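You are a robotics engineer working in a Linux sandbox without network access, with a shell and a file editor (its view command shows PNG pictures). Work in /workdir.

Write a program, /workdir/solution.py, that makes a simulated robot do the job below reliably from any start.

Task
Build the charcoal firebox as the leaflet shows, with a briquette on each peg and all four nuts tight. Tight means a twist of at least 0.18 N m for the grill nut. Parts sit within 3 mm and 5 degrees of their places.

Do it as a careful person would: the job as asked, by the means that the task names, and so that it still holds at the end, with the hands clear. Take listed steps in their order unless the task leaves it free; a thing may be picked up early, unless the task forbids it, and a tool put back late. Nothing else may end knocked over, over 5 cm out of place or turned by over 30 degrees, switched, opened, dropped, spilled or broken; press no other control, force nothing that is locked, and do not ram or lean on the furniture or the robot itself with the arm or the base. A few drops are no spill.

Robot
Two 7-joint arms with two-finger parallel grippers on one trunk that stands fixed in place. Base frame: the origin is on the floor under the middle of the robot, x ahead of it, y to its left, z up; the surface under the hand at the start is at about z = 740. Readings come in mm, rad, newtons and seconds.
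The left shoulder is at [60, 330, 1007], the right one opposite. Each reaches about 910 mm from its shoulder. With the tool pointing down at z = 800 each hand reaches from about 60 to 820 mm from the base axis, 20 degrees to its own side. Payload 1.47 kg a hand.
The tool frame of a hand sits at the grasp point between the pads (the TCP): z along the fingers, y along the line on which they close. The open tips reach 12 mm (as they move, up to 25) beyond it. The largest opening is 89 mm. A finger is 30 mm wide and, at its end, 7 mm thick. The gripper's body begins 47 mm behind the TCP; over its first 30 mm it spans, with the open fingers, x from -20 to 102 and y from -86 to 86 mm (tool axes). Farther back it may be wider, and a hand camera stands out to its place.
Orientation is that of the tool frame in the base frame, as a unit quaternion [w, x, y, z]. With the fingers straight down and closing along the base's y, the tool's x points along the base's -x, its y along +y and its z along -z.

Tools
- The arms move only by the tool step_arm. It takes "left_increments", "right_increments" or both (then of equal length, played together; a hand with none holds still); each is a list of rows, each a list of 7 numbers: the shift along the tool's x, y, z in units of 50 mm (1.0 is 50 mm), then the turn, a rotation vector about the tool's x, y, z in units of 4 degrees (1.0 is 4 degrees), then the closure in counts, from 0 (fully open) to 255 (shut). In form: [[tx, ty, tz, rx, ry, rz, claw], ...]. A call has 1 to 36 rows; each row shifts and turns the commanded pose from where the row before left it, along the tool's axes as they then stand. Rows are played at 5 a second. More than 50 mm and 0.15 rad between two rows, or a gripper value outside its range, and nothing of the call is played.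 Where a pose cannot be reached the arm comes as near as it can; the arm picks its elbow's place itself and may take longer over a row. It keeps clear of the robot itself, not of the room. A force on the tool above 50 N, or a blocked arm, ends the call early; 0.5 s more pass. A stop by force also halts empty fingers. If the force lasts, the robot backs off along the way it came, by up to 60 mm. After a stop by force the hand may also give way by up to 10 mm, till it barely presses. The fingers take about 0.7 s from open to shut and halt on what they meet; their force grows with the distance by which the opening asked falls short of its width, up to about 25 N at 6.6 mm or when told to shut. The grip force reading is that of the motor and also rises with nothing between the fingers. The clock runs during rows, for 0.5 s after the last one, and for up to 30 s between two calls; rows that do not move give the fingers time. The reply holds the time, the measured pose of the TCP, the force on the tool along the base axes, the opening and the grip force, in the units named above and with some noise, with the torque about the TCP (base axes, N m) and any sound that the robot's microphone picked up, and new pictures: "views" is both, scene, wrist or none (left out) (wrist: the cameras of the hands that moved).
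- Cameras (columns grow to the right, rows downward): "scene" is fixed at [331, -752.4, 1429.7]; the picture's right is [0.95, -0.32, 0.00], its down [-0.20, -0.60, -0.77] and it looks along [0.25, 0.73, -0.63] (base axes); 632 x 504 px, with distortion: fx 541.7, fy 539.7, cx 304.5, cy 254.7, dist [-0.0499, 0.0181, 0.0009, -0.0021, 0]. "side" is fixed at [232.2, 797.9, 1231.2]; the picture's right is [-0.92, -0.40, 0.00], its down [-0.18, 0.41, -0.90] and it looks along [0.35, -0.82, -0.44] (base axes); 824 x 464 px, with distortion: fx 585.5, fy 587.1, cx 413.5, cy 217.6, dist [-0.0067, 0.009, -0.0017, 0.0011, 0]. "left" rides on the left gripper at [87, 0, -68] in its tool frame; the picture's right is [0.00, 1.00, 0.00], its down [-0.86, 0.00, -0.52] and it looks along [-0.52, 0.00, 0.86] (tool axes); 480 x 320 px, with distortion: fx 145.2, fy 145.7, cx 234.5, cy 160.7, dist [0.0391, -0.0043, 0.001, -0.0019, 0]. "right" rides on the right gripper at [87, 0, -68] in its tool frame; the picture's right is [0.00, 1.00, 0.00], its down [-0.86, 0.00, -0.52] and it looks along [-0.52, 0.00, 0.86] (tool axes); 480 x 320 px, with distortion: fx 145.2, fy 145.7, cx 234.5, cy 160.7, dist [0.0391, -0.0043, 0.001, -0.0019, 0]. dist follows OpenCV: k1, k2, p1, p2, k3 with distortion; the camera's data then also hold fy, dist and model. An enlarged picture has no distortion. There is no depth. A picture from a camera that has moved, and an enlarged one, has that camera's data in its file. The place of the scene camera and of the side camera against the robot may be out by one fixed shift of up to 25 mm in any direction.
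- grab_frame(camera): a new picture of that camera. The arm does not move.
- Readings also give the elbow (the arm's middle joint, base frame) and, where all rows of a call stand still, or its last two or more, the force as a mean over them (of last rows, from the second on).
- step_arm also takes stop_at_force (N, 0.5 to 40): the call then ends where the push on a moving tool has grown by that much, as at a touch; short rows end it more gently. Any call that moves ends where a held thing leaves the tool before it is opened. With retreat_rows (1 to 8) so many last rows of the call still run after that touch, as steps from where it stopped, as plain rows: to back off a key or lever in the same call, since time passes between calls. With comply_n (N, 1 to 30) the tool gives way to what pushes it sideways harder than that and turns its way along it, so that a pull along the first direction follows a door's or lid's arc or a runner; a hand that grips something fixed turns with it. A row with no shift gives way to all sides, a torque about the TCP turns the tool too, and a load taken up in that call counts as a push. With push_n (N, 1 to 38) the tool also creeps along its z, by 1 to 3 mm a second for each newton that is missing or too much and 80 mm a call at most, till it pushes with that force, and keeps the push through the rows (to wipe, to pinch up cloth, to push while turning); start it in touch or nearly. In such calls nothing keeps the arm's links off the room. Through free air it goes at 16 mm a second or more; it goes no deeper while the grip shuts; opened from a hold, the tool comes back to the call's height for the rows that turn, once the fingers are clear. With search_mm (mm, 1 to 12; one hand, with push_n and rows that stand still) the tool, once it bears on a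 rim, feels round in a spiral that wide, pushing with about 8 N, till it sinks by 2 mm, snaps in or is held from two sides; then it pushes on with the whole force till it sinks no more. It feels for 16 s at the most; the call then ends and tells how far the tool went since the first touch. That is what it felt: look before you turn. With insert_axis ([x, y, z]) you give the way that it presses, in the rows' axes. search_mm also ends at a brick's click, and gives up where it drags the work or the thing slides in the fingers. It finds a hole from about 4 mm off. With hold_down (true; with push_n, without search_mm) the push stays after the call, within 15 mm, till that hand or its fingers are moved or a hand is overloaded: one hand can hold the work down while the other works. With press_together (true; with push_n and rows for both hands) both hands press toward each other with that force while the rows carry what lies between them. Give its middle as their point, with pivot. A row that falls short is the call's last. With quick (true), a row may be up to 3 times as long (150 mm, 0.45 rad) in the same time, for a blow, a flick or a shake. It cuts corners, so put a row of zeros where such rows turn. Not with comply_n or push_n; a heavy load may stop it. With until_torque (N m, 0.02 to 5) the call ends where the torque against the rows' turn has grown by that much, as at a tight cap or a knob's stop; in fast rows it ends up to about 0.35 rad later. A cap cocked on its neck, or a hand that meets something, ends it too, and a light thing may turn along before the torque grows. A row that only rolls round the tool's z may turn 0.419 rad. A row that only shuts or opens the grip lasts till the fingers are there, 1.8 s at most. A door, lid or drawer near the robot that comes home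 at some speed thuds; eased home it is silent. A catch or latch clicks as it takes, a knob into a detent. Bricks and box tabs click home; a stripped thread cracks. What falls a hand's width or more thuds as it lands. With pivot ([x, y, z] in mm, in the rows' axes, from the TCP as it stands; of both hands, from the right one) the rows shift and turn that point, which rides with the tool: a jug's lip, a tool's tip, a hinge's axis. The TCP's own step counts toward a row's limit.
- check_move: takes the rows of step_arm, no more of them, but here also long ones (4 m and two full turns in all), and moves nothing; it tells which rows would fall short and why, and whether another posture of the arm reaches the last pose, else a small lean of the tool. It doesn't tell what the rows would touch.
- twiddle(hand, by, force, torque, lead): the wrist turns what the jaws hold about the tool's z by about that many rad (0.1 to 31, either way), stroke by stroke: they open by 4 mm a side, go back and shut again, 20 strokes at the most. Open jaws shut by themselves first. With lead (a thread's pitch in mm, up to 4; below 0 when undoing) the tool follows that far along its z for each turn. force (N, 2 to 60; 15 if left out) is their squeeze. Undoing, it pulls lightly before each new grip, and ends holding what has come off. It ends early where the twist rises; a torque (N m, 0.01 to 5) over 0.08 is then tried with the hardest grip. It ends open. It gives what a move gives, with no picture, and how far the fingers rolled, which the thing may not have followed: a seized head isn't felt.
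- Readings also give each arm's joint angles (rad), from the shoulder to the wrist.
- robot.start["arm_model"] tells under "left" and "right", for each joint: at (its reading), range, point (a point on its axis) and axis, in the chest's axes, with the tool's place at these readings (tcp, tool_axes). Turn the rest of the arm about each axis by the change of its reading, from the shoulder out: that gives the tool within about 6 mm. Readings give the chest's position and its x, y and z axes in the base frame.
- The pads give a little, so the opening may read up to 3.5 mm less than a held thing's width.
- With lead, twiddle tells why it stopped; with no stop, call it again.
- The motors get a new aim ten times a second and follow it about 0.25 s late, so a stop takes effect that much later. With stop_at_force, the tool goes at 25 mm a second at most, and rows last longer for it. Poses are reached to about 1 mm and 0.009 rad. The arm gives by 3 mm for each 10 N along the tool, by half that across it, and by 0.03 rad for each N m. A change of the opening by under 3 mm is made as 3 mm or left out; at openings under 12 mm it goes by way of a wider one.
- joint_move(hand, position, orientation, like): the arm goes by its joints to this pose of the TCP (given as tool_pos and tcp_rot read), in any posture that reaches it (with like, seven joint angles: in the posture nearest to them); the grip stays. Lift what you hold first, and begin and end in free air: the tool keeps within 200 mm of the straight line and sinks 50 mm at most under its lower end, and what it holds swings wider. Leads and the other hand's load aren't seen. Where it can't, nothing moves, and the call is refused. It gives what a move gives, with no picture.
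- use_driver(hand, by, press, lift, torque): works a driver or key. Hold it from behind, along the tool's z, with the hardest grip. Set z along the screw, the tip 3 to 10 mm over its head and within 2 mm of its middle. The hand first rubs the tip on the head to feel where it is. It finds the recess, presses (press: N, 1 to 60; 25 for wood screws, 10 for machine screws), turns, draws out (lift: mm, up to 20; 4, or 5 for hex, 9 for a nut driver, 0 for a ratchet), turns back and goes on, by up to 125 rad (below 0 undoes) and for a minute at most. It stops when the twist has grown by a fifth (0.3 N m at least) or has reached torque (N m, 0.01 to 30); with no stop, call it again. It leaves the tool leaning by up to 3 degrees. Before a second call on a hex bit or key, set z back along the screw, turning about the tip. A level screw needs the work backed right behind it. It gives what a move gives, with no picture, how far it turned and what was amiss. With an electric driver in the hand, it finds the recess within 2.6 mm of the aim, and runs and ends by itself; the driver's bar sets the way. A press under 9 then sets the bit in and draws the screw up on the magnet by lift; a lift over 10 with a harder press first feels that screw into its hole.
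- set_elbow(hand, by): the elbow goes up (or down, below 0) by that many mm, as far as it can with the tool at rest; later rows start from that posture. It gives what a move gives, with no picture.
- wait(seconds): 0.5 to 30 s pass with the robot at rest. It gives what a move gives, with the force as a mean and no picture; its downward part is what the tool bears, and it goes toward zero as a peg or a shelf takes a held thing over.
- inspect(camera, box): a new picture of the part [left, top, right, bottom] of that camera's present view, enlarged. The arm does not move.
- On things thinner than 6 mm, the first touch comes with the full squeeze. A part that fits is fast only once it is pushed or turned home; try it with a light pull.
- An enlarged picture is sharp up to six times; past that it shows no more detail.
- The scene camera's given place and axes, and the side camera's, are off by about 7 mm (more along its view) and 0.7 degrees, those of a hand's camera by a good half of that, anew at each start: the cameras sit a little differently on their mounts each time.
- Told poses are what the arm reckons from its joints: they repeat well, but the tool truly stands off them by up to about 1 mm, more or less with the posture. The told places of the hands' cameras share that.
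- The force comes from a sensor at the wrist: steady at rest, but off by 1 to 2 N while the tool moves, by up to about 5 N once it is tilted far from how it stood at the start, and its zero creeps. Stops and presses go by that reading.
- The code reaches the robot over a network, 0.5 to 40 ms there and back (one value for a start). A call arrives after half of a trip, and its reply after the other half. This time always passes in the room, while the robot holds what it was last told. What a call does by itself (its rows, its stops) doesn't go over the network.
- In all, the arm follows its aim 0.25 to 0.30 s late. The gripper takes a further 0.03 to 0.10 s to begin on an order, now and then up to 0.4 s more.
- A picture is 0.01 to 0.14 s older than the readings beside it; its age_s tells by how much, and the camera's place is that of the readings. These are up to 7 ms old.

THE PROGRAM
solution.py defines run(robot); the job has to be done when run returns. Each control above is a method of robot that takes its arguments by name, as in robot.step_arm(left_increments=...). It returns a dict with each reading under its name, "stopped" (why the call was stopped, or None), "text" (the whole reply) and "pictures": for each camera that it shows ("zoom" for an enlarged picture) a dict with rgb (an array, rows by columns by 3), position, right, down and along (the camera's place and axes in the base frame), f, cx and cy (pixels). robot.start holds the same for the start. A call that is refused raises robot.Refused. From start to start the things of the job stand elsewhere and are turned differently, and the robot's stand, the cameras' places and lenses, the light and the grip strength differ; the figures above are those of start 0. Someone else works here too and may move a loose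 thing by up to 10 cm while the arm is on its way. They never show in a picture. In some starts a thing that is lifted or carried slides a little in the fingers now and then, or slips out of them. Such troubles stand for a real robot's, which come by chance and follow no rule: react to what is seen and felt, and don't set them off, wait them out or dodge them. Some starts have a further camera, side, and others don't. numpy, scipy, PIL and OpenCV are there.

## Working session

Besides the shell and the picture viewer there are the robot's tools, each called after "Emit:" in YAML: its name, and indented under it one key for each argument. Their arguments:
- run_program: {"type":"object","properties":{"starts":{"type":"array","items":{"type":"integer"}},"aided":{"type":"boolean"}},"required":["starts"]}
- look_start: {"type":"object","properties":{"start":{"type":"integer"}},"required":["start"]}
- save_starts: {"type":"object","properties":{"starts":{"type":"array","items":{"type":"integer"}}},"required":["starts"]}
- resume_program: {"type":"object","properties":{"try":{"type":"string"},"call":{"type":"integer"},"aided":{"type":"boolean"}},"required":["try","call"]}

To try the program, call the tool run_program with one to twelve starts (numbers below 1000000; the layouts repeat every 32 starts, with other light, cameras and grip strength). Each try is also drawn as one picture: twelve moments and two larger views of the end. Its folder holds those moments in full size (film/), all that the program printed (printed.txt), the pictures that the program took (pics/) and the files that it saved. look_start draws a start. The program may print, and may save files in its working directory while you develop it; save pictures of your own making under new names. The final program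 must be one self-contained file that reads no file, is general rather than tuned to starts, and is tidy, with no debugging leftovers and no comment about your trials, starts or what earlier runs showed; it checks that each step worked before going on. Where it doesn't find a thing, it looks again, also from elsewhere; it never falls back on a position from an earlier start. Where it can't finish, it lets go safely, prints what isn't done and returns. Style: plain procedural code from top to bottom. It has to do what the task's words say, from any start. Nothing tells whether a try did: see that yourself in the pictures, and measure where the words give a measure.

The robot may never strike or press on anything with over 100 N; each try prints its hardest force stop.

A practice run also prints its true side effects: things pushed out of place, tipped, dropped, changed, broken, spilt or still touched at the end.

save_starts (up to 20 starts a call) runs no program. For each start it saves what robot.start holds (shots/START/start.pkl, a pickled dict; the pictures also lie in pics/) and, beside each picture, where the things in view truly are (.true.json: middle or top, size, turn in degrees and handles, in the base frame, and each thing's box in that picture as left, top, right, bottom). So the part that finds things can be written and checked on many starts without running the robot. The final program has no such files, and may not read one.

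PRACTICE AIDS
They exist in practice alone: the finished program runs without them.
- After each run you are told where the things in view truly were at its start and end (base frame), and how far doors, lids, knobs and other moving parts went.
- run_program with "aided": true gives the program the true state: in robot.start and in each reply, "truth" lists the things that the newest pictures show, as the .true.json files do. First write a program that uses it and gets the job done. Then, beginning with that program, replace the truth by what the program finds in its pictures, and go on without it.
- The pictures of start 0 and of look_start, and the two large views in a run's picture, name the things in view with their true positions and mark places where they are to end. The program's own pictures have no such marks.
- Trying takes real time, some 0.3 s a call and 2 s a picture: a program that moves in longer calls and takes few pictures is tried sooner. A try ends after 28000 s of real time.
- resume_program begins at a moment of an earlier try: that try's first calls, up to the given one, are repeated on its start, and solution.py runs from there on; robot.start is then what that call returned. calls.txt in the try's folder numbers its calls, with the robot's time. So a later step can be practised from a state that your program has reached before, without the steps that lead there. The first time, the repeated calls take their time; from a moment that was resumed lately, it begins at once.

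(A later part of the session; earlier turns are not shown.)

```bash
cd /workdir && cat src/50_vision.py
```

```text
# ---------------------------------------------------------------- pictures

CAMERA = frame((87, 0, -68), np.array([[0, -0.8572, -0.515], [1, 0, 0], [0, -0.515, 0.8572]]))
MOUNT = {hand: frame() for hand in HANDS}   # how each camera truly sits, against its told place


def photo(hand, box):
    picture = dict(command("inspect", camera=hand, box=[int(round(b)) for b in box])["pictures"]["zoom"])
    axes = Rotation.from_matrix(np.c_[picture["right"], picture["down"], picture["along"]]).as_matrix()
    picture.update(hand=hand, told=frame(picture["position"], axes), shift=np.zeros(3),
                   hands=[s for h in HANDS for s in placed_solids(screen(opening(h)), tool(h))])
    return developed(picture)


def developed(picture):
    picture["soft"] = cv2.GaussianBlur(np.sqrt(picture["rgb"].astype(np.float32) / 255), (0, 0), 0.8)
    picture["maps"] = {}
    return picture


def photo_of(hand, points, margin=12.0):
    """An enlarged picture that just holds these points."""
    lens = LINK["lenses"][hand]
    seen = apply(inverse(tool(hand) @ CAMERA @ MOUNT[hand]), points)
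    depth = seen[:, 2:].clip(20)
    slopes, pad = seen[:, :2] / depth, margin / depth
    size = vec(480, 320)
    low = ((slopes - pad).min(0) * lens["f"] + (lens["cx"], lens["cy"])).clip(0, size)
    high = ((slopes + pad).max(0) * lens["f"] + (lens["cx"], lens["cy"])).clip(0, size)
    half = size / 2 * np.clip(((high - low) / size).max(), 1 / 6, 1)
    middle = ((low + high) / 2).clip(half, size - half)
    return photo(hand, [*(middle - half), *(middle + half)])


def camera(picture):
    return shifted(picture["told"] @ MOUNT[picture["hand"]], picture["shift"])


def pixels(picture, seen):
    """Where points, given in the camera's frame, show in the picture."""
    return seen[..., :2] / seen[..., 2:].clip(1) * picture["f"] + (picture["cx"], picture["cy"])


def project(picture, points):
    return pixels(picture, apply(inverse(camera(picture)), points))


def inside(picture, uv, border=3):
    height, width = picture["rgb"].shape[:2]
    return (uv[..., 0] > border) & (uv[..., 0] < width - 1 - border) & \
           (uv[..., 1] > border) & (uv[..., 1] < height - 1 - border)


def in_the_way(eye, part, others):
    """Those of the others that may hide some of the part."""
    ray = centre(part) - eye
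    near = []
    for other in others:
        share = np.clip((centre(other) - eye) @ ray / (ray @ ray), 0, 1)
        if np.linalg.norm(eye + share * ray - centre(other)) < other["radius"] + share * part["radius"]:
            near.append(other)
    return near


def visible_edges(part, picture, blockers, every=1):
    """The points of the part's edges that the picture shows, and the edges' directions there."""
    T, edges, eye = part["pose"], part["edges"], camera(picture)[:3, 3]
    own_eye = apply(inverse(T), eye)
    rays = unit(own_eye - edges[:, :3])
    facing = np.sum(edges[:, 6:9] * rays, 1) > 0, np.sum(edges[:, 9:12] * rays, 1) > 0
    shown = np.where(edges[:, 12] > 0, facing[0] ^ facing[1], facing[0] | facing[1])
    edges = edges[shown & (np.abs(np.sum(edges[:, 3:6] * rays, 1)) < 0.985)][::every]
    edges = edges[inside(picture, project(picture, apply(T, edges[:, :3])))]
    edges = edges[~hidden(edges[:, :3], own_eye, part["solids"])]
    points = apply(T, edges[:, :3])
    return edges[~hidden(points + 2.5 * unit(eye - points), eye, blockers)]


def blockers_of(part, picture, parts=()):
    others = without(THINGS, part, *parts, *part.get("members", ())) + without(parts, part)
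    return picture["hands"] + solids_of(in_the_way(camera(picture)[:3, 3], part, others))


def outline(part, picture, edges):
    """Edge points in the camera's frame, their pixels, and the pixel directions across the edges."""
    T = inverse(camera(picture)) @ part["pose"]
    seen = apply(T, edges[:, :3])
    uv = pixels(picture, seen)
    along = unit(pixels(picture, apply(T, edges[:, :3] + 0.1 * edges[:, 3:6])) - uv)
    return seen, uv, along[:, ::-1] * (-1, 1)


def grain(picture, seen):
    """By how much a close view widens the search for edges."""
    return max(1.0, picture["f"] / seen[:, 2].mean() / 2.5)


def nearest_edges(picture, uv, across, reach):
    """How far (pixels) the likeliest edge lies from each point, and how much it counts."""
    steps = np.linspace(-2.5 * reach, 2.5 * reach, max(15, int(5 * reach) | 1))
    contrast = 0
    for aside, sign in itertools.product((-2, 0, 2), (-1, 1)):
        at = (uv + aside * across[:, ::-1] * (1, -1))[:, None] + (steps[:, None] + 0.7 * sign) * across[:, None]
        contrast += sign / 3 * cv2.remap(picture["soft"], at.astype(np.float32), None, cv2.INTER_LINEAR,
                                         borderMode=cv2.BORDER_REPLICATE)
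    size = np.linalg.norm(contrast, axis=2)
    before, here, after = size[:, :-2], size[:, 1:-1], size[:, 2:]
    worth = (here >= before) * (here > after) * (here > 0.008) * here / (here + 0.03) \
        * np.exp(-0.5 * (steps[1:-1] / reach) ** 2)
    best = np.arange(len(uv)), worth.argmax(1)
    fine = 0.5 * (before - after)[best] / np.minimum((before - 2 * here + after)[best], -1e-9)
    return steps[1:-1][best[1]] + fine.clip(-1, 1) * (steps[1] - steps[0]), worth[best]


def doubt(shift, twist, axes=np.eye(3)):
    """The weight of a guessed pose that may be out by so many mm and degrees along these axes."""
    weight = np.zeros((6, 6))
    weight[:3, :3] = axes @ np.diag(np.broadcast_to(shift, 3) ** -2.0) @ axes.T
    weight[3:, 3:] = axes @ np.diag(np.radians(np.broadcast_to(twist, 3)) ** -2.0) @ axes.T
    return weight


def fit(parts, doubts, pictures, reaches=(4, 2.5, 1.5, 1, 1), astray=0.5, mounts=False):
    """Moves the parts till their edges lie on those in the pictures.

    Each camera may stand off its told place by about astray mm; with mounts, the way that the
    cameras sit on the hands is fitted too.
    """
    first_shift, first_mount = 6 * len(parts), 6 * len(parts) + 3 * len(pictures)
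    prior = block_diag(*doubts, *[np.eye(3) / s ** 2 for s in np.broadcast_to(astray, len(pictures))],
                       *[doubt(8, 0.8) if mounts else doubt(1e-4, 1e-4)] * 2)
    moved = np.zeros(len(prior))
    for picture in pictures:
        picture["shift"] = np.zeros(3)
    for reach in reaches:
        slopes, misses, worths = [np.zeros((0, len(prior)))], [np.zeros(0)], [np.zeros(0)]
        for (i, part), (k, picture) in itertools.product(enumerate(parts), enumerate(pictures)):
            edges = visible_edges(part, picture, blockers_of(part, picture, parts))
            if len(edges) < 6:
                continue
            seen, uv, across = outline(part, picture, edges)
            scale = grain(picture, seen)
            miss, worth = nearest_edges(picture, uv, across, reach * scale)
            pull = np.c_[across, -np.sum(across * seen[:, :2], 1) / seen[:, 2]] * picture["f"] / seen[:, 2:]
            push = pull @ camera(picture)[:3, :3].T
            mount = first_mount + 6 * HANDS.index(picture["hand"])
            slope = np.zeros((len(edges), len(prior)))
            slope[:, 6 * i:6 * i + 6] = np.c_[push, np.cross(apply(part["pose"], edges[:, :3]) - centre(part), push)]
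            slope[:, first_shift + 3 * k:first_shift + 3 * k + 3] = -push
            slope[:, mount:mount + 6] = -np.c_[pull, np.cross(seen, pull)]
            slopes.append(slope / scale)
            misses.append(miss / scale)
            worths.append(worth)
        slope, miss, worth = np.concatenate(slopes), np.concatenate(misses), np.concatenate(worths)
        step = np.zeros(len(prior))
        for _ in range(6):
            left = miss - slope @ step
            weight = worth / (1 + (2 * left / reach) ** 2) / reach
            step += np.linalg.solve(slope.T @ (slope * weight[:, None]) + prior,
                                    slope.T @ (weight * left) - prior @ (moved + step))
        moved += step
        for i, part in enumerate(parts):
            R, pivot = turn(step[6 * i + 3:6 * i + 6]), centre(part)
            part["pose"] = frame(pivot + step[6 * i:6 * i + 3] - R @ pivot, R) @ part["pose"]
        for k, picture in enumerate(pictures):
            picture["shift"] = moved[first_shift + 3 * k:first_shift + 3 * k + 3].copy()
        for hand, change in zip(HANDS, step[first_mount:].reshape(2, 6)):
            MOUNT[hand] = MOUNT[hand] @ frame(change[:3], turn(change[3:]))


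def edge_worths(part, picture, edges):
    """How clearly the picture shows an edge at each of these points of the part."""
    if not len(edges):
        return np.zeros(0)
    seen, uv, across = outline(part, picture, edges)
    return nearest_edges(picture, uv, across, grain(picture, seen))[1]


def support(part, pictures):
    """How well the pictures bear out the part's pose, from 0 to 1."""
    worths = [edge_worths(part, p, visible_edges(part, p, blockers_of(part, p))) for p in pictures]
    return np.concatenate([np.zeros(10)] + worths).mean()


def is_there(part, pictures, least=0.42):
    """Whether the part's edges show, and better than those of the firebox that it would hide."""
    worths = [np.full(10, least)]
    for whole, picture in itertools.product([firebox([part]) for _ in named("hearth")], pictures):
        edges = visible_edges(whole, picture, blockers_of(dict(whole, members=whole["members"] + [part]), picture))
        covered = hidden(apply(whole["pose"], edges[:, :3]), camera(picture)[:3, 3], solids_of([part]))
        worths.append(edge_worths(whole, picture, edges[covered]))
    say("there", part["name"], round(support(part, pictures), 2), round(np.concatenate(worths).mean(), 2))
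    return support(part, pictures) > max(0.27, np.concatenate(worths).mean())


def edge_map(picture, slack):
    """For eight directions, how strong an edge runs within slack pixels of each pixel."""
    if slack not in picture["maps"]:
        du, dv = (cv2.Sobel(picture["soft"], -1, *order, scale=0.18) for order in ((1, 0), (0, 1)))
        whole = np.sum(du * du + dv * dv, 2) + 1e-9
        layers = []
        for a in np.arange(8) * np.pi / 8:
            share = np.sum((du * math.cos(a) + dv * math.sin(a)) ** 2, 2) / whole
            layer = (np.sqrt(whole) / (np.sqrt(whole) + 0.04) * share ** 4).astype(np.float32)
            layer = cv2.dilate(layer, cv2.getStructuringElement(cv2.MORPH_ELLIPSE, (2 * slack + 1,) * 2))
            layers.append(cv2.GaussianBlur(layer, (0, 0), 0.5 * slack + 0.3))
        picture["maps"][slack] = np.array(layers)
    return picture["maps"][slack]


def cells(points):
    return np.round((points[..., :2] + (0, 800)) / 2).astype(np.int32).clip(0, 799)


def relief(level):
    """The height of what is known to stand at each spot, in cells of 2 mm."""
    heights = np.full((800, 800), level, np.float32)
    solids = solids_of([part for part in THINGS if part["name"] in KINDS])
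    for _, points in sorted(solids, key=lambda solid: solid[1][:, 2].max()):
        cv2.fillConvexPoly(heights, cv2.convexHull(cells(points)[:, ::-1].copy()), max(level, points[:, 2].max()))
    return heights


def landing(part, shifts, heights):
    """These level shifts of the part, each with the rise or fall that sets it down on the relief."""
    points = apply(part["pose"], part["cloud"][::1 + len(part["cloud"]) // 200])
    points = np.r_[points, (points[::2] + centre(part)) / 2, [min(corners(part), key=lambda corner: corner[2])]]
    inward = (centre(part) - points) * (1, 1, 0)
    at = cells(points + 4 * inward / np.linalg.norm(inward, axis=1, keepdims=True).clip(4) + shifts[:, None])
    return np.c_[shifts[:, :2], (heights[at[..., 0], at[..., 1]] - points[:, 2]).max(1)]


def best_poses(part, poses, shifts, pictures, step, keep=3, most=90, heights=None):
    """Tries each pose with each shift against the pictures' edges; returns the best ones."""
    blockers = [blockers_of(dict(part, pose=poses[0]), picture) for picture in pictures]
    found = []
    for pose in poses:
        trial = dict(part, pose=pose)
        moves = shifts if heights is None else landing(trial, shifts, heights)
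        total, count = np.zeros(len(moves)), np.full(len(moves), 15.0)
        for picture, in_front in zip(pictures, blockers):
            edges = visible_edges(trial, picture, in_front, 1 + len(part["edges"]) // (2 * most))
            if len(edges) < 4:
                continue
            seen, _, across = outline(trial, picture, edges)
            layer = np.round(np.arctan2(across[:, 1], across[:, 0]) * 8 / np.pi).astype(int) % 8
            maps = edge_map(picture, int(np.clip(round(0.5 * step * picture["f"] / seen[:, 2].mean()), 1, 8)))
            uv = pixels(picture, seen + (moves @ camera(picture)[:3, :3])[:, None])
            shown = inside(picture, uv)
            at = np.round(uv * shown[..., None]).astype(int)
            total += np.sum(maps[layer, at[..., 1], at[..., 0]] * shown, 1)
            count += shown.sum(1)
        best = np.argmax(total / count)
        found.append((total[best] / count[best], shifted(pose, moves[best])))
    return [pose for _, pose in sorted(found, key=lambda pair: -pair[0])[:keep]]


def grid(step, *halves):
    """Shifts on a grid that reaches so far to either side along each axis."""
    ranges = [np.arange(-(half // step), half // step + 1) * step for half in halves]
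    return np.stack(np.meshgrid(*ranges), -1).reshape(-1, 3)


def fitted(part, pose, weight, pictures, reaches, astray=0.5):
    """A trial fit of the part from this pose, with how well the pictures bear it out."""
    kept, part["pose"] = part["pose"], pose
    fit([part], [weight], pictures, reaches, astray)
    trial = dict(part, support=support(part, pictures), shifts=[picture["shift"] for picture in pictures])
    part["pose"] = kept
    return trial


def best_of(trials, pictures, bonus=lambda trial: 0.0):
    """The best of the trial fits; the pictures' cameras are put where that fit has them."""
    best = max(trials, key=lambda trial: trial["support"] + bonus(trial))
    for picture, shift in zip(pictures, best["shifts"]):
        picture["shift"] = shift
    return best


def refine(part, weight, poses, pictures, astray=0.5, reaches=(2.5, 1.5, 1, 1)):
    """Fits the part from its pose and from these others, and keeps the fit that is borne out best."""
    trials = [fitted(part, pose, weight, pictures, reaches, astray) for pose in [part["pose"]] + poses]
    best = best_of(trials, pictures, lambda trial: 0.04 * (trial is trials[0]))
    say("refine", part["name"], [(round(float(t["support"]), 2), round(float(gap(t["pose"], trials[0]["pose"])[0]), 1)) for t in trials])
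    part.update(pose=best["pose"], support=best["support"])
    return part["support"]
```

```bash
cd /workdir && cat src/55_finding.py
```

```text
# ---------------------------------------------------------------- finding things

FIELD = np.stack(np.meshgrid(np.arange(200.0, 1000, 4), np.arange(-640.0, 780, 4), indexing="ij"), -1)
ON_TABLE = np.ones(FIELD.shape[:2], bool)
ON_LEVEL = doubt((20, 20, 0.2), (0.05, 0.05, 5))
WOOD = {}      # the table's tints, as each hand's camera sees them


def tints(picture):
    """For each pixel: red against blue, red against green, and brightness, as logarithms."""
    red, green, blue = np.moveaxis(np.log(cv2.GaussianBlur(picture["rgb"].astype(np.float32), (0, 0), 1.0) + 4), 2, 0)
    return np.stack([red - blue, red - green, (red + green + blue) / 3], -1)


def colours(picture):
    """Which pixels have each of the parts' colours."""
    if "colours" not in picture:
        warm, red, bright = np.moveaxis(tints(picture) - WOOD[picture["hand"]], 2, 0)
        wooden = (np.abs(warm) < 0.15) & (np.abs(red) < 0.1)
        bright = bright - np.median(bright[wooden] if wooden.any() else bright)
        grey = (warm < -0.26) & (red > -0.45)
        picture["colours"] = {"dark": grey & (bright < -0.25), "light": grey & (bright > -0.4), "wood": wooden,
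                              "steel": (warm < -0.17) & (red > -0.45) & (bright > -0.6),
                              "red": (red > 0.17) & (red > 0.55 * warm), "teal": red < -0.5,
                              "yellow": (warm > 0.35) & (red < 0.35 * warm)}
    return picture["colours"]


def silhouette(picture, solids):
    mask = np.zeros(picture["rgb"].shape[:2], np.uint8)
    for solid in placed_solids(solids, inverse(camera(picture))):
        seen = solid[1] if solid[1][:, 2].min() > 10 else cloud_of([solid], 10.0)
        seen = seen[seen[:, 2] > 10]
        if len(seen):
            cv2.fillConvexPoly(mask, cv2.convexHull(np.round(pixels(picture, seen)).astype(np.int32)), 1)
    return mask


def votes(colour, height, pictures, sought=()):
    """For each spot of the field, how many of the pictures show an unknown thing of this colour there."""
    points = np.concatenate([FIELD, np.full(FIELD.shape[:2] + (1,), height)], 2)
    shown, coloured = np.zeros(FIELD.shape[:2]), np.zeros(FIELD.shape[:2])
    for picture in pictures:
        solids = picture["hands"] + solids_of([part for part in without(THINGS, *sought) if part["colour"]])
        known = cv2.dilate(silhouette(picture, solids), np.ones((5, 5)))
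        uv = project(picture, points).astype(np.float32)
        weight = inside(picture, uv) * unit(camera(picture)[:3, 3] - points)[..., 2].clip(0) ** 6
        coloured += weight * cv2.remap((colours(picture)[colour] & (known == 0)).astype(np.float32), uv, None,
                                       cv2.INTER_LINEAR)
        shown += weight
    return coloured / (shown + 0.02) * ON_TABLE


def peaks(name, pictures, sought=()):
    """Spots where the pictures show an unknown thing of this kind's colour and size, the likeliest first."""
    _, width, height = LYING[name]
    tried, count = np.zeros(FIELD.shape[:2], bool), None
    while True:
        if count != len(THINGS):
            count, vote = len(THINGS), votes(KINDS[name]["colour"], TABLE + height, pictures, sought)
            vote = cv2.GaussianBlur(vote, (0, 0), width / 14) - 0.8 * cv2.GaussianBlur(vote, (0, 0), width / 6)
        if (vote * ~tried).max() < 0.06:
            return
        spot = FIELD[np.unravel_index((vote * ~tried).argmax(), vote.shape)]
        tried |= np.linalg.norm(FIELD - spot, axis=2) < 0.6 * width
        yield spot


def colour_share(part, pictures):
    """How much of the part has its colour in the pictures."""
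    points = np.concatenate([size * ends + (1 - size) * ends.mean(0)
                             for _, ends in solids_of([part])[:5] for size in (0.25, 0.5, 0.75)])
    hits = [False]
    for picture in pictures:
        uv = project(picture, points)
        shown = inside(picture, uv) & ~hidden(points, camera(picture)[:3, 3], blockers_of(part, picture))
        hits += list(colours(picture)[part["colour"]][tuple(np.round(uv[shown, ::-1]).astype(int).T)])
    return np.mean(hits)


def resting(name, R, spot, level):
    """The pose in which the part, turned by R, stands on this level with its middle over the spot."""
    model = KINDS[name]
    return frame((*(spot[:2] - (R @ model["middle"])[:2]), level - (model["corners"] @ R[2]).min()), R)


def spun(tilts, period, step):
    return [rot_z(a) @ R for R in tilts for a in np.arange(0, period, step)]


def leaning(turns, angle):
    return [L @ R for L in (rot_x(angle), rot_x(-angle), rot_y(angle), rot_y(-angle)) for R in turns]


def tipped(*angles, step=6):
    """One set of turns for each of these angles by which a part may be tipped onto its face."""
    return [spun([rot_x(a)], 360, step) for a in angles]


# The sets of turns in which each part may lie, how wide it shows from above, and how high its colour lies.
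LEVEL = [np.eye(3)]
TOPPLED = tipped(*range(0, 91, 10)) + [spun([rot_y(a) @ rot_x(90)], 360, 6) for a in range(10, 91, 10)]
LYING = {
    "hearth": ([spun(LEVEL, 90, 3)], 150, 26),
    "grate": ([spun(LEVEL, 90, 5), leaning(spun(LEVEL, 90, 9), 12)], 90, 18),
    "ash pan": ([spun(LEVEL, 90, 5), leaning(spun(LEVEL, 90, 9), 12)], 90, 14),
    "grill": ([spun(LEVEL, 180, 3), leaning(spun(LEVEL, 180, 6), 7)], 130, 22),
    "briquette": ([spun(LEVEL, 60, 10), leaning(spun(LEVEL, 60, 15), 17), spun([rot_y(90)], 180, 10)], 34, 30),
    "nut": ([LEVEL, leaning(LEVEL, 22), *tipped(48, 90, step=20), [rot_x(180)]], 22, 15),
    "slide": (tipped(65, 80, 93, -90, 0, step=8), 45, 16),
    "front panel": (TOPPLED, 70, 25),
    "side panel": (TOPPLED, 70, 25),
    "post": (tipped(90, 78, 66, 54, 42, 30), 24, 14),
}


def best_pictures(point, pictures, count=3):
    showing = [p for p in pictures if inside(p, project(p, point), 8)]
    return sorted(showing, key=lambda p: -unit(camera(p)[:3, 3] - point)[2])[:count]


def settle(name, poses, pictures):
    """Trial fits of such a part from each of these poses, both free to tilt and not, and end over end."""
    weights = doubt((8, 8, 3), 10), doubt((8, 8, 0.3), (0.1, 0.1, 10))
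    trials = [fitted(thing(name, pose), pose, weight, pictures, (4, 3, 2, 1.5, 1, 1)) for pose in poses for weight in weights]
    best = max(trials, key=lambda trial: trial["support"])
    reversed_poses = [best["pose"] @ S for S in REVERSALS.get(name, []) if best["pose"][2, 2] < 0.99]
    return trials + [fitted(thing(name, pose), pose, weights[0], pictures, (3, 2, 1.5, 1, 1)) for pose in reversed_poses]


def find_at(name, spot, pictures, span):
    """The best fit of such a part within span of the spot, however it lies and on whatever."""
    heights, best = relief(TABLE + 19 if name == "grill" and not named("board") else TABLE), []
    for turns in LYING[name][0]:
        poses = [resting(name, R, spot, heights[tuple(cells(spot))]) for R in turns]
        best += best_poses(thing(name, poses[0]), poses, grid(3.0, span, span, 0), pictures[:2], 3.0, 2, heights=heights)
    return best_of(settle(name, best, pictures), pictures,
                   lambda part: 0.03 * (abs(part["pose"][2, 2] - best[0][2, 2]) < 0.001)
                   - 0.012 * min(12.0, abs(landing(part, np.zeros((1, 3)), heights)[0, 2])))


def find(name, pictures, count=1, at_once=3, last_seen=()):
    """Looks for so many more parts of this kind in the pictures; adds them to THINGS and returns them."""
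    _, width, height = LYING[name]
    searches = ((spot, 9 + 0.15 * width) for spot in itertools.islice(peaks(name, pictures), count + 4))
    found, doubtful = [], []

    def accept(part):
        if len(found) < count and centre(part)[0] > FIELD[ON_TABLE][:, 0].min() + 40 \
                and all(np.linalg.norm(centre(part) - centre(p)) > 0.3 * width for p in named(name)):
            found.append(part)
            THINGS.append(part)

    for spot, span in itertools.chain(searches, [(spot[:2], 48.0) for spot in last_seen]):
        views = best_pictures(vec(*spot, TABLE + height), pictures, at_once)
        if views:
            part = find_at(name, spot, views, span)
            in_shade = name == "side panel" and part["pose"][2, 2] > 0.85
            share = max(colour_share(part, views), 0.4 * in_shade)
            say("find", name, round(part["support"], 2), round(share, 2), fmt(part["pose"]))
            if part["support"] > 0.52 and share > 0.5:
                accept(part)
            elif share > 0.35 and is_there(part, views, 0.47 - 0.12 * share):
                doubtful.append(part)
        if len(found) == count:
            break
    for part in sorted(doubtful, key=lambda part: -part["support"]):
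        accept(part)
    return found


def patch(vote, size):
    """The spots of the field in those patches of the vote that have room for this size (mm by mm)."""
    labels = cv2.connectedComponents((vote > 0.5).astype(np.uint8))[1]
    cores = cv2.erode((labels > 0).astype(np.uint8), np.ones((size[0] // 4, size[1] // 4)), borderValue=0)
    return FIELD[np.isin(labels, labels[cores > 0])]


def find_table(pictures):
    for hand in HANDS:
        WOOD[hand] = np.median([np.median(tints(p), (0, 1)) for p in pictures if p["hand"] == hand], 0)
    wood = FIELD[cv2.medianBlur((votes("wood", TABLE, pictures) > 0.5).astype(np.uint8), 11) > 0]
    ON_TABLE[:] = ((FIELD > wood.min(0) + (-40, 8)) & (FIELD < wood.max(0) - (0, 8))).all(2)


def find_clutter(pictures):
    """Adds the leaflet and the cloth to THINGS, as things to keep clear of."""
    paper = patch(cv2.blur(votes("light", TABLE, pictures), (15, 1)) * (FIELD[..., 0] > 500), (12, 200))
    if len(paper):
        near = paper[:, 0].min()
        foot = paper[paper[:, 0] < near + 40, 1]
        wedge = plate(vec([near - 6, 0], [near + 250, 0], [near + 250, 260], [near + 200, 260]),
                      foot.min() - 10, foot.max() + 10, "")
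        THINGS.append({"name": "leaflet", "pose": frame(TABLE * UP), **kind(wedge, colour="light", spacing=8.0)})
    cloth = patch(votes("teal", TABLE + 25, pictures), (24, 24))
    if len(cloth):
        rim = cv2.approxPolyDP(cv2.convexHull(cloth.astype(np.float32)), 4, True)[:, 0]
        heap = [prism(rim.mean(0) + (rim - rim.mean(0)) * size, 0, top, "") for size, top in ((0.9, 25), (0.7, 75))]
        THINGS.append({"name": "cloth", "pose": frame(TABLE * UP), **kind(*heap, spacing=4.0)})


def find_near(name, poses, pictures, span, weight, least):
    """Fits a thing that has to stand near one of these poses; adds it to THINGS if it is there."""
    part = thing(name, poses[0])
    views = best_pictures(centre(part), pictures, 4)
    step = max(2.0, span / 14)
    part["pose"] = best_poses(part, poses, grid(step, span, span, 0), views, step, keep=1)[0]
    fit([part], [weight], views, (3, 2, 1.5, 1, 1) if span else (1.5, 1))
    part["support"] = support(part, views)
    say("near", name, round(part["support"], 2), fmt(part["pose"]))
    found = [part] if part["support"] > least else []
    THINGS.extend(found)
    return found


def facing_robot(part):
    """The part's pose set level on the table, with its front to the robot."""
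    yaw = wrap(heading(part["pose"][:, 0]) + 90, 90 if part["name"] == "hearth" else 180) - 90
    return frame((*part["pose"][:2, 3], TABLE), rot_z(yaw))


def find_rack(pictures):
    """The rack, known by the red panel in it."""
    red = cv2.GaussianBlur(votes("red", TABLE + 45, pictures), (0, 0), 6)
    guess = frame((*FIELD[np.unravel_index(red.argmax(), red.shape)], TABLE), rot_z(-90)) @ frame((45, 10, 0))
    guesses = [guess @ frame(R=rot_z(a)) for a in np.arange(-6, 6.1, 1.5)]
    for rack in find_near("rack", guesses, pictures, 56.0, ON_LEVEL, 0.25):
        THINGS.append(thing("slide's stand", rack["pose"] @ frame((-45, -58, 8))))


def find_board(pictures):
    """The grill and the board that it lies on."""
    for grill in find("grill", pictures):
        guesses = [facing_robot(grill) @ frame((55, -60, 0), rot_z(a)) for a in range(-7, 8)]
        find_near("board", guesses, pictures, 20.0, ON_LEVEL, 0.25)


def find_again_with_load(board, pictures):
    """Fits the rack or the board afresh; what stands on it goes along with it."""
    before, views = board["pose"], best_pictures(centre(board), pictures)
    load = [part for part in without(THINGS, hearth(), *built(), *HELD.values())
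            if part["name"] in KINDS and (np.abs(apply(inverse(before), centre(part))[:2]) < (135, 150)).all()]
    turned, whole = [before @ frame(R=rot_z(a)) for a in range(-8, 9, 2)], dict(board, members=load)
    if views and refine(whole, ON_LEVEL, best_poses(whole, turned, grid(3.0, 45, 45, 0), views, 3.0, most=150), views) > 0.48:
        say("board", board["name"], round(whole["support"], 2), np.round(gap(before, whole["pose"]), 1))
        for part in load:
            part["pose"] = whole["pose"] @ inverse(before) @ part["pose"]


def free_slots(name, part=None):
    """The slots for parts of this kind in which no other is known to stand, each with the thing that it is in."""
    holder, slots = SLOTS.get(name, (None, []))
    return [(base, slot) for base in named(holder) for slot in slots
            if all(gap(base["pose"] @ slot, other["pose"])[0] > 20 for other in without(loose(name), part))]


def find_in_slots(name, pictures, least):
    found = []
    for base, slot in free_slots(name):
        leans = [base["pose"] @ slot @ frame(R=rot_x(a)) for a in (0, -2, 2)]
        found += find_near(name, leans, pictures, 0, doubt(0.5, 0.5), least)
    while missing(name) < 0:
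        forget(found.pop(np.argmin([part["support"] for part in found])))
    return found


def find_in_place(name, pictures):
    """Looks whether such a part has come to lie in the place that is to be filled next."""
    for step, place in STEPS[len(built()):][:1]:
        part = thing(step, hearth()["pose"] @ place)
        views = best_pictures(centre(part), pictures)
        if step == name and views and all(misfit(other, part["pose"])[0] > 15 for other in loose(name)):
            refine(part, doubt(2, 2), best_poses(part, [part["pose"]], grid(1.0, 4, 4, 0), views, 1.0), views)
            if colour_share(part, views) > 0.35 and is_there(part, views):
                THINGS.append(part)
                return [part]
    return []


def missing(name):
    return sum(step == name for step, _ in STEPS) - len(named(name))


def find_parts(name, pictures, last_seen=()):
    """Looks for the parts of this kind that are missing; returns those that it finds."""
    found = find_in_slots(name, pictures, 0.44)
    if missing(name) > 0:
        found += find_in_place(name, pictures)
    if missing(name) > 0:
        found += find(name, pictures, missing(name), last_seen=last_seen)
    if missing(name) > 0 and name not in MOVABLE:
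        found += find_in_slots(name, pictures, 0.3)
    return found


def find_firebox(pictures):
    """Looks for the hearth with what is built on it, wherever it now stands; returns whether it is found."""
    whole, poses = firebox(), []
    for spot in [centre(whole)[:2], *itertools.islice(peaks("hearth", pictures, whole["members"]), 3)]:
        turned = [frame((*spot, TABLE), whole["pose"][:3, :3] @ rot_z(a)) for a in range(-44, 45, 2)]
        views = best_pictures(vec(*spot, TABLE), pictures, 2)
        poses += best_poses(whole, turned, grid(3.0, 39, 39, 0), views, 3.0, keep=2, most=150)
    if refine(whole, ON_LEVEL, poses, pictures, reaches=(4, 2.5, 1.5, 1, 1)) < 0.35:
        return False
    say("firebox", round(whole["support"], 2), fmt(whole["pose"]), np.round(gap(whole["pose"], hearth()["pose"]), 1))
    show("firebox", pictures[:3], [whole])
    hearth()["pose"] = whole["pose"] if built() else facing_robot(dict(hearth(), pose=whole["pose"]))
    follow_hearth()
    return True
```

```bash
cd /workdir && cat src/60_grips.py src/70_handling.py
```

```text
# ---------------------------------------------------------------- choosing grips and moves

ACROSS, ALONG = vec(1, 0, 0), vec(0, 1, 0)
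HOVER, APPROACH, MOST_LEAN = 45.0, 22.0, 57.0
TABLE_TOP = {"name": "table", "pose": frame()}
AIR = {"name": "air"}
MEETING = vec(400, 0, 980)
SETBACKS = []  # the hands and grips with which the present step has gone wrong


def grips(width, axis, point, leans, depths, toward=-UP, margin=7.0, cost=0.0):
    """Ways to hold a part: closing along axis, the fingertips so deep beyond the point, at each lean."""
    ways = []
    for lean, side, (rank, depth) in itertools.product(leans, (1, -1), enumerate(depths)):
        y, z = side * axis, turn(math.radians(lean) * axis) @ toward
        pose = frame(vec(*point) + z * (depth - tip_reach(width)), np.c_[np.cross(y, z), y, z])
        ways.append({"holding": pose, "taking": pose, "width": width, "slack": 2.5, "margin": margin,
                     "cost": cost + 3 * rank + 0.1 * abs(lean)})
    return ways


def both_ways(*leans):
    return sorted({sign * lean for lean in leans for sign in (1, -1)}, key=abs)


def panel_grips():
    """A far panel is pinched with the tool askew, and swings into line as it leaves its slot."""
    hinge = frame((0, 0, 80))
    return grips(2, ALONG, (0, 0, 76), both_ways(0, 8, 16, 24), (22, 12), margin=8) + [
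        dict(way, taking=hinge @ frame(R=rot_x(skew)) @ inverse(hinge) @ way["holding"], slack=9.0,
             cost=way["cost"] + 10 + abs(skew) / 2)
        for way in grips(2, ALONG, (0, 0, 80), both_ways(0, 12), (8,), margin=9) for skew in both_ways(7, 13, 19)]


def rim_grips(outwards, skews):
    """Ways to pinch a panel by its faces at these edges, with the tool askew by each of these angles."""
    ways = []
    for out, share, lean, skew in itertools.product(outwards, (0, 1, -1), both_ways(0, 25, 50), skews):
        along, half = np.cross(out, ALONG), vec(55.5, 0, 44)
        point = vec(0, 0, 44) + out * half + share * along * (half - 25)
        deepest = 10 * math.cos(math.radians(lean)) + 16 * abs(math.sin(math.radians(lean)))
        hinge, spread = frame(point - out * deepest / 2), deepest * abs(math.sin(math.radians(skew)))
        swung = hinge @ frame(R=turn(math.radians(skew) * along)) @ inverse(hinge)
        ways += [dict(way, taking=swung @ way["holding"], slack=2.5 + spread, lengthwise=True) for way in
                 grips(2, ALONG, point, (lean,), (10,), -out, 5 + spread / 2, 2 * abs(share) + abs(skew) / 2)]
    return ways


def span_grips():
    """Ways to pinch a panel that lies level but raised, between its top and bottom edges."""
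    return [dict(way, lengthwise=True) for face, x in itertools.product((1, -1), (0, 10, -10, 20, -20)) for way in
            grips(88, UP, (x, face, 44), both_ways(0, 8, 16), (5.5,), -face * ALONG, 0.4, 30 + abs(abs(x) - 10) / 4)]


def knob_grips():
    """The slide by its knob, with the fingers just clear of its face."""
    return [way for lean in (15, 30, 5, 45, 60) for way in
            grips(14, ACROSS, vec(0, -3, 40) - rot_x(lean) @ vec(0, 16, 0), (lean,), (0, -3), margin=5)]


GRIPS = {
    "ash pan": grips(2, ALONG, (0, -44, 12), both_ways(0, 8), (6, 4)),
    "grate": grips(78.8, unit(vec(1, 1, 0)), (0, 0, 26), both_ways(0, 10, 20), (10, 6), margin=5),
    "briquette": grips(33, ACROSS, (0, 0, 30), both_ways(0, 10, 20, 30, 40), (9, 4, -1))
    + grips(38, ALONG, (0, 0, 22), both_ways(30, 45, 60, 90), (10, 5), cost=15),
    "post": grips(18, ACROSS, (0, 0, 88), both_ways(0, 8, 16, 24, 32), (22, 14))
    + grips(18, ACROSS, (0, 0, 70), both_ways(45, 55, 90), (4, 1, -2), cost=20),
    "side panel": panel_grips(),
    "front panel": panel_grips(),
    "slide": knob_grips()
    + grips(64, ACROSS, (0, 0, 38), both_ways(0, 25, 45, 55, 65), (8, 5.5, 3), toward=-ALONG, cost=10),
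    "grill": grips(43.2, ALONG, (0, 0, 2.5), both_ways(0, 6, 12), (5,), margin=3.2)
    + grips(43.2, ALONG, (0, 19, 2.5), both_ways(0, 6, 12), (5,), margin=3.2, cost=8),
    "nut": grips(25.5, ACROSS, (0, 0, 9), (0, 20, 40, 50, 65, 90, 135, 180), (5, 2), margin=6),
}

# How a panel can be lifted once it has fallen, and how the other hand can then take it over.
SKEWS = both_ways(0, 15, 30, 45)
RESCUES = {"side panel": rim_grips((UP, ACROSS, -ACROSS, -UP), SKEWS) + span_grips(),
           "front panel": rim_grips((UP, ACROSS, -ACROSS), SKEWS) + span_grips()
           + grips(72, ACROSS, (0, -3, 30), both_ways(0, 8, 16), (1,), ALONG, 6, 15)}
TAKEOVERS = rim_grips((UP, ACROSS, -ACROSS), (0,))

# How each part can be set down on the table, to be taken afresh, and what that costs.
SET_DOWN = {
    "ash pan": [(0, spun(LEVEL, 90, 45))],
    "grate": [(0, spun(LEVEL, 90, 45))],
    "grill": [(0, spun(LEVEL, 180, 45))],
    "briquette": [(0, LEVEL), (20, spun([rot_y(90)], 180, 45))],
    "post": [(0, spun([rot_x(90)], 360, 45))],
    "slide": [(10, spun([rot_x(65)], 360, 45))],
    "nut": [(0, LEVEL), (40, spun([rot_x(90)], 360, 90))],
}


def strain(hand, T, rise, most_lean=MOST_LEAN):
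    """A cost for working at this pose and so far above it; infinite where the arm cannot."""
    lean = math.degrees(math.atan2(math.hypot(T[0, 2], T[1, 2]), -T[2, 2]))
    if lean > most_lean:
        return math.inf
    spare = min(spare_reach(hand, T), spare_reach(hand, shifted(T, rise * UP)))
    twist = abs(lean_and_roll(hand, T)[1] - 180)
    if spare < 6 or twist > 150 or np.hypot(*wrist(hand, T)[:2]) < 190:
        return math.inf
    return 0.2 * lean + 0.03 * twist + 0.2 * max(0.0, twist - 115) + 0.6 * max(0.0, 25 - spare)


def options_at(part, base, place, rise, cost=0.0):
    """The part at this place on the base, in each of the turns in which it looks the same."""
    return [{"base": base, "place": place @ S, "pose": base["pose"] @ place @ S, "rise": rise, "cost": cost}
            for S in part["alike"]]


def ranked(hand, grip, options):
    costs = [(o["cost"] + strain(hand, o["pose"] @ grip, o["rise"]), o) for o in options]
    return sorted([pair for pair in costs if pair[0] < math.inf], key=lambda pair: pair[0])


def roomiest(choices, grip, width, margins, around):
    """Of the ranked options, the best that leaves the fingers room: (cost, option, opening)."""
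    best = (math.inf, None, None)
    for (cost, option), (rank, margin) in itertools.product(choices, enumerate(margins)):
        if cost + 3 * rank < best[0]:
            T, wide = option["pose"] @ grip, min(max(width + 2 * margin, 13), FULL_OPENING)
            room = min(clearance(T, gripper(wide), around), clearance(T, gripper(width), around),
                       clearance(shifted(T, 15 * UP), gripper(wide), around))
            total = cost + 3 * rank + 5 * max(0.0, 3.5 - room)
            if room > 0.8 and total < best[0]:
                best = (total, option, wide)
    return best


def setback(hand, way):
    return sum((4 + 8 * (way is failed)) * (hand == by) for by, failed in SETBACKS)


def plan_move(part, goals, hands=HANDS):
    """The best hand and grip to take the part from where it is to one of the goals, or None."""
    around = surroundings(without(THINGS, part.get("stands for", part)))
    starts = options_at(part, TABLE_TOP, part["pose"], HOVER)
    plan = {"cost": math.inf}
    for way, hand in itertools.product(sorted(GRIPS[part["name"]], key=lambda way: way["cost"]), hands):
        cost = way["cost"] + setback(hand, way)
        ends = ranked(hand, way["holding"], goals) if cost < plan["cost"] else []
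        begins = ranked(hand, way["taking"], starts) if ends else []
        if not begins or cost + begins[0][0] + ends[0][0] >= plan["cost"]:
            continue
        taking, start, width = roomiest(begins, way["taking"], way["width"],
                                        sorted({way["margin"], min(way["margin"], 4.0)}, reverse=True), around)
        if cost + taking + ends[0][0] < plan["cost"]:
            leaving, goal, _ = roomiest(ends, way["holding"], way["width"], [3.0], around)
            if cost + taking + leaving < plan["cost"]:
                plan = {"cost": cost + taking + leaving, "hand": hand, "way": way, "start": start["pose"],
                        "goal": goal, "opening": width}
    return plan if plan["cost"] < math.inf else None


def free_spot(part, keep_off=(), near=(400, 0)):
    """A bare spot of the table, by default handy for both arms, with room for the part and a hand around it."""
    spots = np.array([(x, y, TABLE + 4) for x in range(330, 561, 15) for y in range(-330, 421, 15)], float)
    spots = spots[spots[:, 0] > FIELD[ON_TABLE][:, 0].min() + 80 + part["radius"]]
    others = solids_of(without(THINGS, part) + list(keep_off))
    room = np.min([distances(spots + height * UP, others) for height in (0, 20)], 0) - part["radius"]
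    return spots[np.argmax(np.minimum(room, 70) - 0.1 * np.linalg.norm(spots[:, :2] - near, axis=1))]


def stopovers(part, keep_off=()):
    """Where the part can be set down between two grips: how it then rests, and how it may be let go."""
    name, spot, stops = part["name"], free_spot(part, keep_off), []
    for cost, turns in SET_DOWN.get(name, []):
        for pose in [resting(name, R, spot, TABLE) for R in turns]:
            stops.append((pose, [option for drop in ((0, 5) if name == "nut" else (0,)) for option in
                                 options_at(part, TABLE_TOP, shifted(pose, drop * UP), 30, cost + drop)]))
    for base, slot in free_slots(name, part):
        stops.append((base["pose"] @ slot, options_at(part, base, slot, 16 + APPROACH)))
    return stops


def ways_back(part):
    return [option for _, options in stopovers(part) for option in options]


def drawn_back(T, distance):
    return T @ frame((0, 0, -distance))


def plan_rescue(part, hands):
    """The best hand and grip to lift a fallen panel, or None."""
    around, slots, choices = surroundings(without(THINGS, part)), ways_back(part), []
    for way, hand in itertools.product(RESCUES[part["name"]], hands):
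        T = part["pose"] @ way["taking"]
        cost = way["cost"] + setback(hand, way) + max(strain(hand, T, HOVER), strain(hand, drawn_back(T, HOVER), 20))
        if cost < math.inf:
            choices.append((cost + 20 * (not ranked(hand, way["holding"], slots)), hand, way, T))
    plan = {"cost": math.inf}
    for cost, hand, way, T in sorted(choices, key=lambda choice: choice[0]):
        wide = min(max(way["width"] + 2 * way["margin"], 13), FULL_OPENING)
        if cost < plan["cost"] and clearance(T, gripper(wide), around) > -2:
            room = min(clearance(drawn_back(T, back), gripper(wide), around) for back in (0, 15, 30, HOVER))
            total = cost + 5 * max(0.0, 3.5 - room)
            if room > -2 and total < plan["cost"]:
                plan = {"cost": total, "hand": hand, "way": way, "start": part["pose"], "goal": {"base": AIR},
                        "opening": wide}
    return plan if plan["cost"] < math.inf else None


def plan_meeting(giver, goals):
    """Where the giver's panel can pass to the other hand, so that this can bring it to one of the goals.

    Returns the giver's pose, the other hand's grip and its goal.
    """
    part, taker, choices = HELD[giver], OTHER[giver], []
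    given, around = inverse(part["grip"]), surroundings(without(THINGS, part))
    for way in TAKEOVERS:
        ends = ranked(taker, way["holding"], goals)
        axes = [given[:3, 2], way["holding"][:3, 2]][::1 if giver == "left" else -1]
        if not ends or not 50 < angle_between(*axes) < 160:
            continue
        for pitch, yaw in itertools.product((0, -25, 25), (0, -30, 30)):
            inward = [rot_z(yaw) @ rot_y(pitch) @ vec(0, side, -1) for side in (-1, 1)]
            R = Rotation.align_vectors(inward, axes)[0].as_matrix()
            pose = frame(MEETING - R @ part["middle"], R)
            cost = way["cost"] + ends[0][0] + abs(pitch) / 5 + abs(yaw) / 5 \
                + strain(giver, pose @ given, 0, 80) + strain(taker, pose @ way["holding"], 0, 80)
            choices.append((cost, pose, way, ends))
    for cost, pose, way, ends in sorted(choices, key=lambda choice: choice[0]):
        giving = surroundings([hand_as_thing(pose @ given, min(part["width"] + 12, FULL_OPENING))])
        if cost < math.inf and all(clearance(drawn_back(pose @ way["holding"], back), gripper(20), giving) > 6
                                   for back in (0, 25, 50)):
            goal = roomiest(ends, way["holding"], way["width"], [3.0], around)[1]
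            if goal:
                return pose @ given, way["holding"], goal
    raise Trouble(f"the {part['name']} cannot pass from hand to hand")


def next_move(part, goals, hands=HANDS):
    """The first of up to three moves that bring the part to one of the goals, or None."""
    if part["name"] in RESCUES and part["pose"][2, 2] < 0.99:
        return plan_rescue(part, hands) or plan_rescue(part, HANDS)
    for moves in (1, 2, 3):
        plan = plan_move(part, goals, hands) or plan_move(part, goals)
        if plan or moves == 3:
            return plan
        onward = [(plan_move({**part, "pose": pose, "stands for": part}, goals), options)
                  for pose, options in stopovers(part)]
        goals = [dict(o, cost=o["cost"] + then["cost"]) for then, options in onward if then for o in options]


# ---------------------------------------------------------------- handling parts

OVERHEAD = rot_y(-16) @ downward(180)
WIDE = [115, 35, 355, 195]


def set_opening(hand, width):
    CLAW[hand] = float(np.clip(round((FULL_OPENING - width) / 0.35), 0, 255))
    command("step_arm", **{hand + "_increments": still(hand)})


def shut(hand):
    CLAW[hand] = 255.0
    command("step_arm", **{hand + "_increments": still(hand, 2)})


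def feel(hand, goal, step, limit):
    """Goes straight to the goal in short rows; returns whether a push of so many newtons ended that."""
    stopped = play({hand: line(hand, tool(hand), goal, step)}, stop_at_force=limit)
    say("feel", hand, stopped, np.round(tool(hand)[:3, 3] - goal[:3, 3], 1), force(hand))
    return bool(stopped)


def adjust(hand, goal, points=np.zeros((1, 3)), within=0.3):
    """Brings points that ride with the tool over their places at the goal; returns whether the way was free."""
    for attempt in range(5):
        here, there = apply(tool(hand), points), apply(goal, points)
        say("adjust", np.round((there - here).mean(0), 2), np.round(np.abs(there - here)[:, :2].max(), 2), np.round(np.degrees(rotvec(goal[:3, :3] @ tool(hand)[:3, :3].T)), 2))
        twist = rotvec(goal[:3, :3] @ tool(hand)[:3, :3].T)
        if np.linalg.norm(twist[:2]) < 0.01:
            twist[:2] = 0
            if np.linalg.norm((there - here)[:, :2], axis=1).max() < within + 0.06 * attempt \
                    and abs((there - here)[:, 2].mean()) < 1.5:
                break
        aim = frame(there.mean(0) - turn(twist) @ here.mean(0), turn(twist)) @ tool(hand)
        if feel(hand, aim, 5.0, 8):
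            return False
    return True


def back_off(hand, height):
    play({hand: line(hand, tool(hand), within_reach(hand, shifted(tool(hand), height * UP)), 15.0)})


def come_down(hand, goal):
    """Takes the hand to a pose over its work, the last stretch by feel."""
    travel({hand: shifted(goal, 20 * UP)})
    if feel(hand, goal, 5.0, 7):
        back_off(hand, 25)


def park(hand):
    travel({hand: parking(hand)})


def make_room(hand, *spots):
    """Sends the other hand away if it is near one of the spots where this hand is to work."""
    other = OTHER[hand]
    side = 1 if other == "left" else -1
    for spot in spots:
        away = tool(other)[:3, 3] - spot
        if np.hypot(*away[:2]) < 260 or away[1] * side < 60:
            park(other)
            return


def views_of(hand, part, directions, distance, facing=None):
    """Pictures of the part by the hand's camera, from as near to each of these directions as it gets."""
    make_room(hand, centre(part))
    pictures = []
    for wanted in directions:
        pose = viewpoint(hand, centre(part), wanted, distance, facing, seen_through=[part])
        if pose is not None:
            travel({hand: pose}, exactly=False)
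            pictures.append(photo_of(hand, corners(part), 22))
    if not pictures:
        raise Trouble(f"the {hand} hand finds no place to see the {part['name']} from")
    return pictures


def look_down(spots, height=1140.0):
    """Wide pictures from above; spots gives, for each hand, the point to look down on."""
    travel({hand: within_reach(hand, frame(vec(*spot, height) - OVERHEAD @ CAMERA[:3, 3], OVERHEAD), 15)
            for hand, spot in spots.items()}, exactly=False)
    return [photo(hand, WIDE) for hand in spots]


def refit(part, pictures):
    """Fits a loose part afresh near its known place; returns whether the pictures show it there."""
    forget(part)
    leans = (0, -2, 2) if "panel" in part["name"] else (0,)
    poses = best_poses(part, [part["pose"] @ frame(R=rot_x(a)) for a in leans], grid(1.5, 6, 6, 3), pictures, 1.5, 2)
    trials = settle(part["name"], poses + [part["pose"]], pictures)
    if part["name"] in MOVABLE:
        trials.append(find_at(part["name"], centre(part), pictures, 12))
    best = best_of(trials, pictures)
    found = is_there(best, pictures)
    THINGS.append(part)
    say("refit", part["name"], [round(t["support"], 2) for t in trials], np.round(centre(best) - centre(part), 1), fmt(best["pose"]))
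    show("refit", pictures, [best], [part])
    if found:
        part["pose"] = best["pose"]
    return found


def examine(hand, part, facing):
    """Looks at a loose part closely from two sides; returns the pictures."""
    toward_arm = heading(LINK[hand] - centre(part))
    sides = [direction(toward_arm + 70, 25), direction(toward_arm - 70, 25)]
    if part["name"] == "slide":
        edge = heading(part["pose"][:3, 0])
        sides = [direction(edge + 90, 45), direction(edge - 90, 45)]
    pictures = views_of(hand, part, sides, 170 + part["radius"], facing)
    if not refit(part, pictures):
        raise Lost(f"the {part['name']} is not where it was", part)
    return pictures


def straddle(hand, grasp):
    """Brings fingers that open barely wider than a flat part round it: first one, which nudges it along, then both."""
    finger = frame((0, FULL_OPENING / 2, tip_reach(FULL_OPENING)))
    poses = [grasp @ finger @ frame((0, outside, -above), rot_x(tilt)) @ inverse(finger)
             for outside, above, tilt in ((3, 15, 6), (3, 0, 6), (-2, 0, 6), (-6, 0, 0))]
    return adjust(hand, poses[0], within=0.7) and not any(feel(hand, pose, 1.0, 7) for pose in poses[1:])


def reach_for(hand, part, way, pictures=()):
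    """Brings the open fingers round the part, after a last look at it from just above."""
    make_room(hand, centre(part))
    grasp = part["pose"] @ way["taking"]
    across = (part["pose"] @ way["holding"])[:3, 1]
    out = -grasp[:3, 2] if "lengthwise" in way else unit(UP - across * across[2])
    come_down(hand, shifted(grasp, HOVER * out))
    last = photo_of(hand, corners(part))
    before = part["pose"]
    pictures = [p for p in pictures if p["hand"] == hand] + [last]
    refine(part, doubt(1.5, 1.5 if len(pictures) > 1 else 0.2),
           best_poses(part, [part["pose"]], grid(1.0, 4, 4, 2), [last], 1.0), pictures,
           [1.0] * (len(pictures) - 1) + [0.1])
    say("last look", round(support(part, [last]), 2), np.round(gap(part["pose"], before), 1))
    show("last", [last], [part])
    if support(part, [last]) < 0.33:
        raise Lost(f"the {part['name']} is not under the hand", part)
    grasp = part["pose"] @ way["taking"]
    if way["margin"] < 1:
        arrived = straddle(hand, grasp)
    else:
        arrived = adjust(hand, shifted(grasp, (HOVER - 10) * out), within=0.7) \
            and not feel(hand, shifted(grasp, 5 * out), 5.0, 7) and not feel(hand, grasp, 1.7, 7)
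    if not arrived:
        feel(hand, shifted(tool(hand), 25 * out), 5.0, 15)
        raise Trouble(f"the fingers met something on their way down to the {part['name']}")


def take(part, plan, pictures):
    """Picks the part up as planned."""
    hand, way = plan["hand"], plan["way"]
    part["pose"] = plan["start"]
    set_opening(hand, plan["opening"])
    reach_for(hand, part, way, pictures)
    shut(hand)
    say("shut", opening(hand), way["width"])
    if not -3.5 < opening(hand) - way["width"] < way["slack"] or opening(hand) < EMPTY:
        set_opening(hand, plan["opening"])
        feel(hand, drawn_back(tool(hand), 25 * ("lengthwise" in way)), 5.0, 15)
        raise Trouble(f"the fingers missed the {part['name']}")
    swing_back = (part["pose"] @ (np.eye(4) - way["taking"] @ inverse(way["holding"])))[:3, 3] * (1, 1, 0)
    swing_back *= "lengthwise" not in way
    part.update(grip=inverse(way["holding"]), width=way["width"])
    HELD[hand] = part
    play({hand: [shifted(tool(hand), lift * UP + min(1.0, (lift / 14) ** 2) * swing_back) for lift in range(3, 25, 3)]},
         stop_at_force=18)
    back_off(hand, 25)
    glance(hand)


def trust(hand, pictures):
    """How far each camera may stand off its told place, as reckoned from this hand."""
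    return [0.05 if picture["hand"] == hand else 1.0 for picture in pictures]


def in_fingers(hand):
    return doubt((1.5, 0.7, 1.5), (1.0, 1.5, 1.0), tool(hand)[:3, :3])


def swayed(hand, pictures, most, turn_step, shifts, step):
    """The likeliest poses of the held part, if it has turned between the pads by so much and slid by these shifts."""
    part, pad = HELD[hand], tool(hand) @ frame((0, 0, tip_reach(opening(hand)) - 10))
    turned = [pad @ frame(R=rot_y(a)) @ inverse(pad) @ part["pose"] for a in range(-most, most + 1, turn_step)]
    return best_poses(part, turned, shifts @ pad[:3, :3].T, pictures, step)


def check_grip(hand, pictures):
    """Measures how the part sits in the fingers."""
    check_load(hand)
    part = HELD[hand]
    before, pad = part["pose"], tool(hand) @ frame((0, 0, tip_reach(opening(hand)) - 10))
    refine(part, in_fingers(hand), swayed(hand, pictures, 42, 3, grid(1.5, 24, 0, 27), 1.5), pictures, trust(hand, pictures))
    slip = inverse(pad) @ part["pose"] @ inverse(before) @ pad
    say("grip", np.round(slip[:3, 3], 1), np.round(np.degrees(rotvec(slip[:3, :3])), 1), round(part["support"], 2))
    part["grip"] = inverse(tool(hand)) @ part["pose"]
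    show("grip", pictures, [part])


def glance(hand):
    """Measures the grip by the hand's own camera, unless that sees a panel edge-on."""
    if "panel" not in HELD[hand]["name"] or HELD[hand]["width"] > 10:
        check_grip(hand, [photo_of(hand, corners(HELD[hand]), 25)])


def let_go(hand):
    part = HELD.pop(hand)
    set_opening(hand, max(part["width"] + (3.4 if part["name"] == "grill" else 6.5), 13))
    back_off(hand, HOVER)


def hand_over(giver, goals):
    """Passes a panel to the other hand, in a grip that suits one of the goals; returns that goal."""
    part, taker = HELD[giver], OTHER[giver]
    park(taker)
    travel({giver: plan_meeting(giver, goals)[0]})
    face = max((part["pose"][:3, 1], -part["pose"][:3, 1]), key=lambda normal: normal @ (-1, 0, 2))
    pose = viewpoint(taker, centre(part), face, 260, seen_through=[part])
    travel({taker: parking(taker) if pose is None else pose}, exactly=False)
    check_grip(giver, [photo_of(hand, corners(part), 30) for hand in HANDS])
    park(taker)
    meeting, holding, goal = plan_meeting(giver, goals)
    travel({giver: meeting})
    set_opening(taker, 20)
    grasp = part["pose"] @ holding
    travel({taker: drawn_back(grasp, 70)})
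    say("meeting", fmt(meeting @ frame(R=DOWN)), fmt(grasp @ frame(R=DOWN)), joints(giver), joints(taker))
    if not feel(taker, drawn_back(grasp, 25), 5.0, 6) and adjust(taker, drawn_back(grasp, 25), within=1.0) \
            and not feel(taker, grasp, 3.0, 5):
        shut(taker)
        say("taken", opening(taker), force(taker), force(giver))
    if EMPTY < opening(taker) < 5:
        part.update(grip=inverse(holding), width=2)
        HELD[taker] = HELD.pop(giver)
    free = giver if taker in HELD else taker
    set_opening(free, min(opening(free) + 12, FULL_OPENING))
    feel(free, drawn_back(tool(free), 70), 5.0, 12)
    park(free)
    if taker not in HELD:
        raise Trouble(f"the {taker} hand missed the {part['name']}")
    return goal
```

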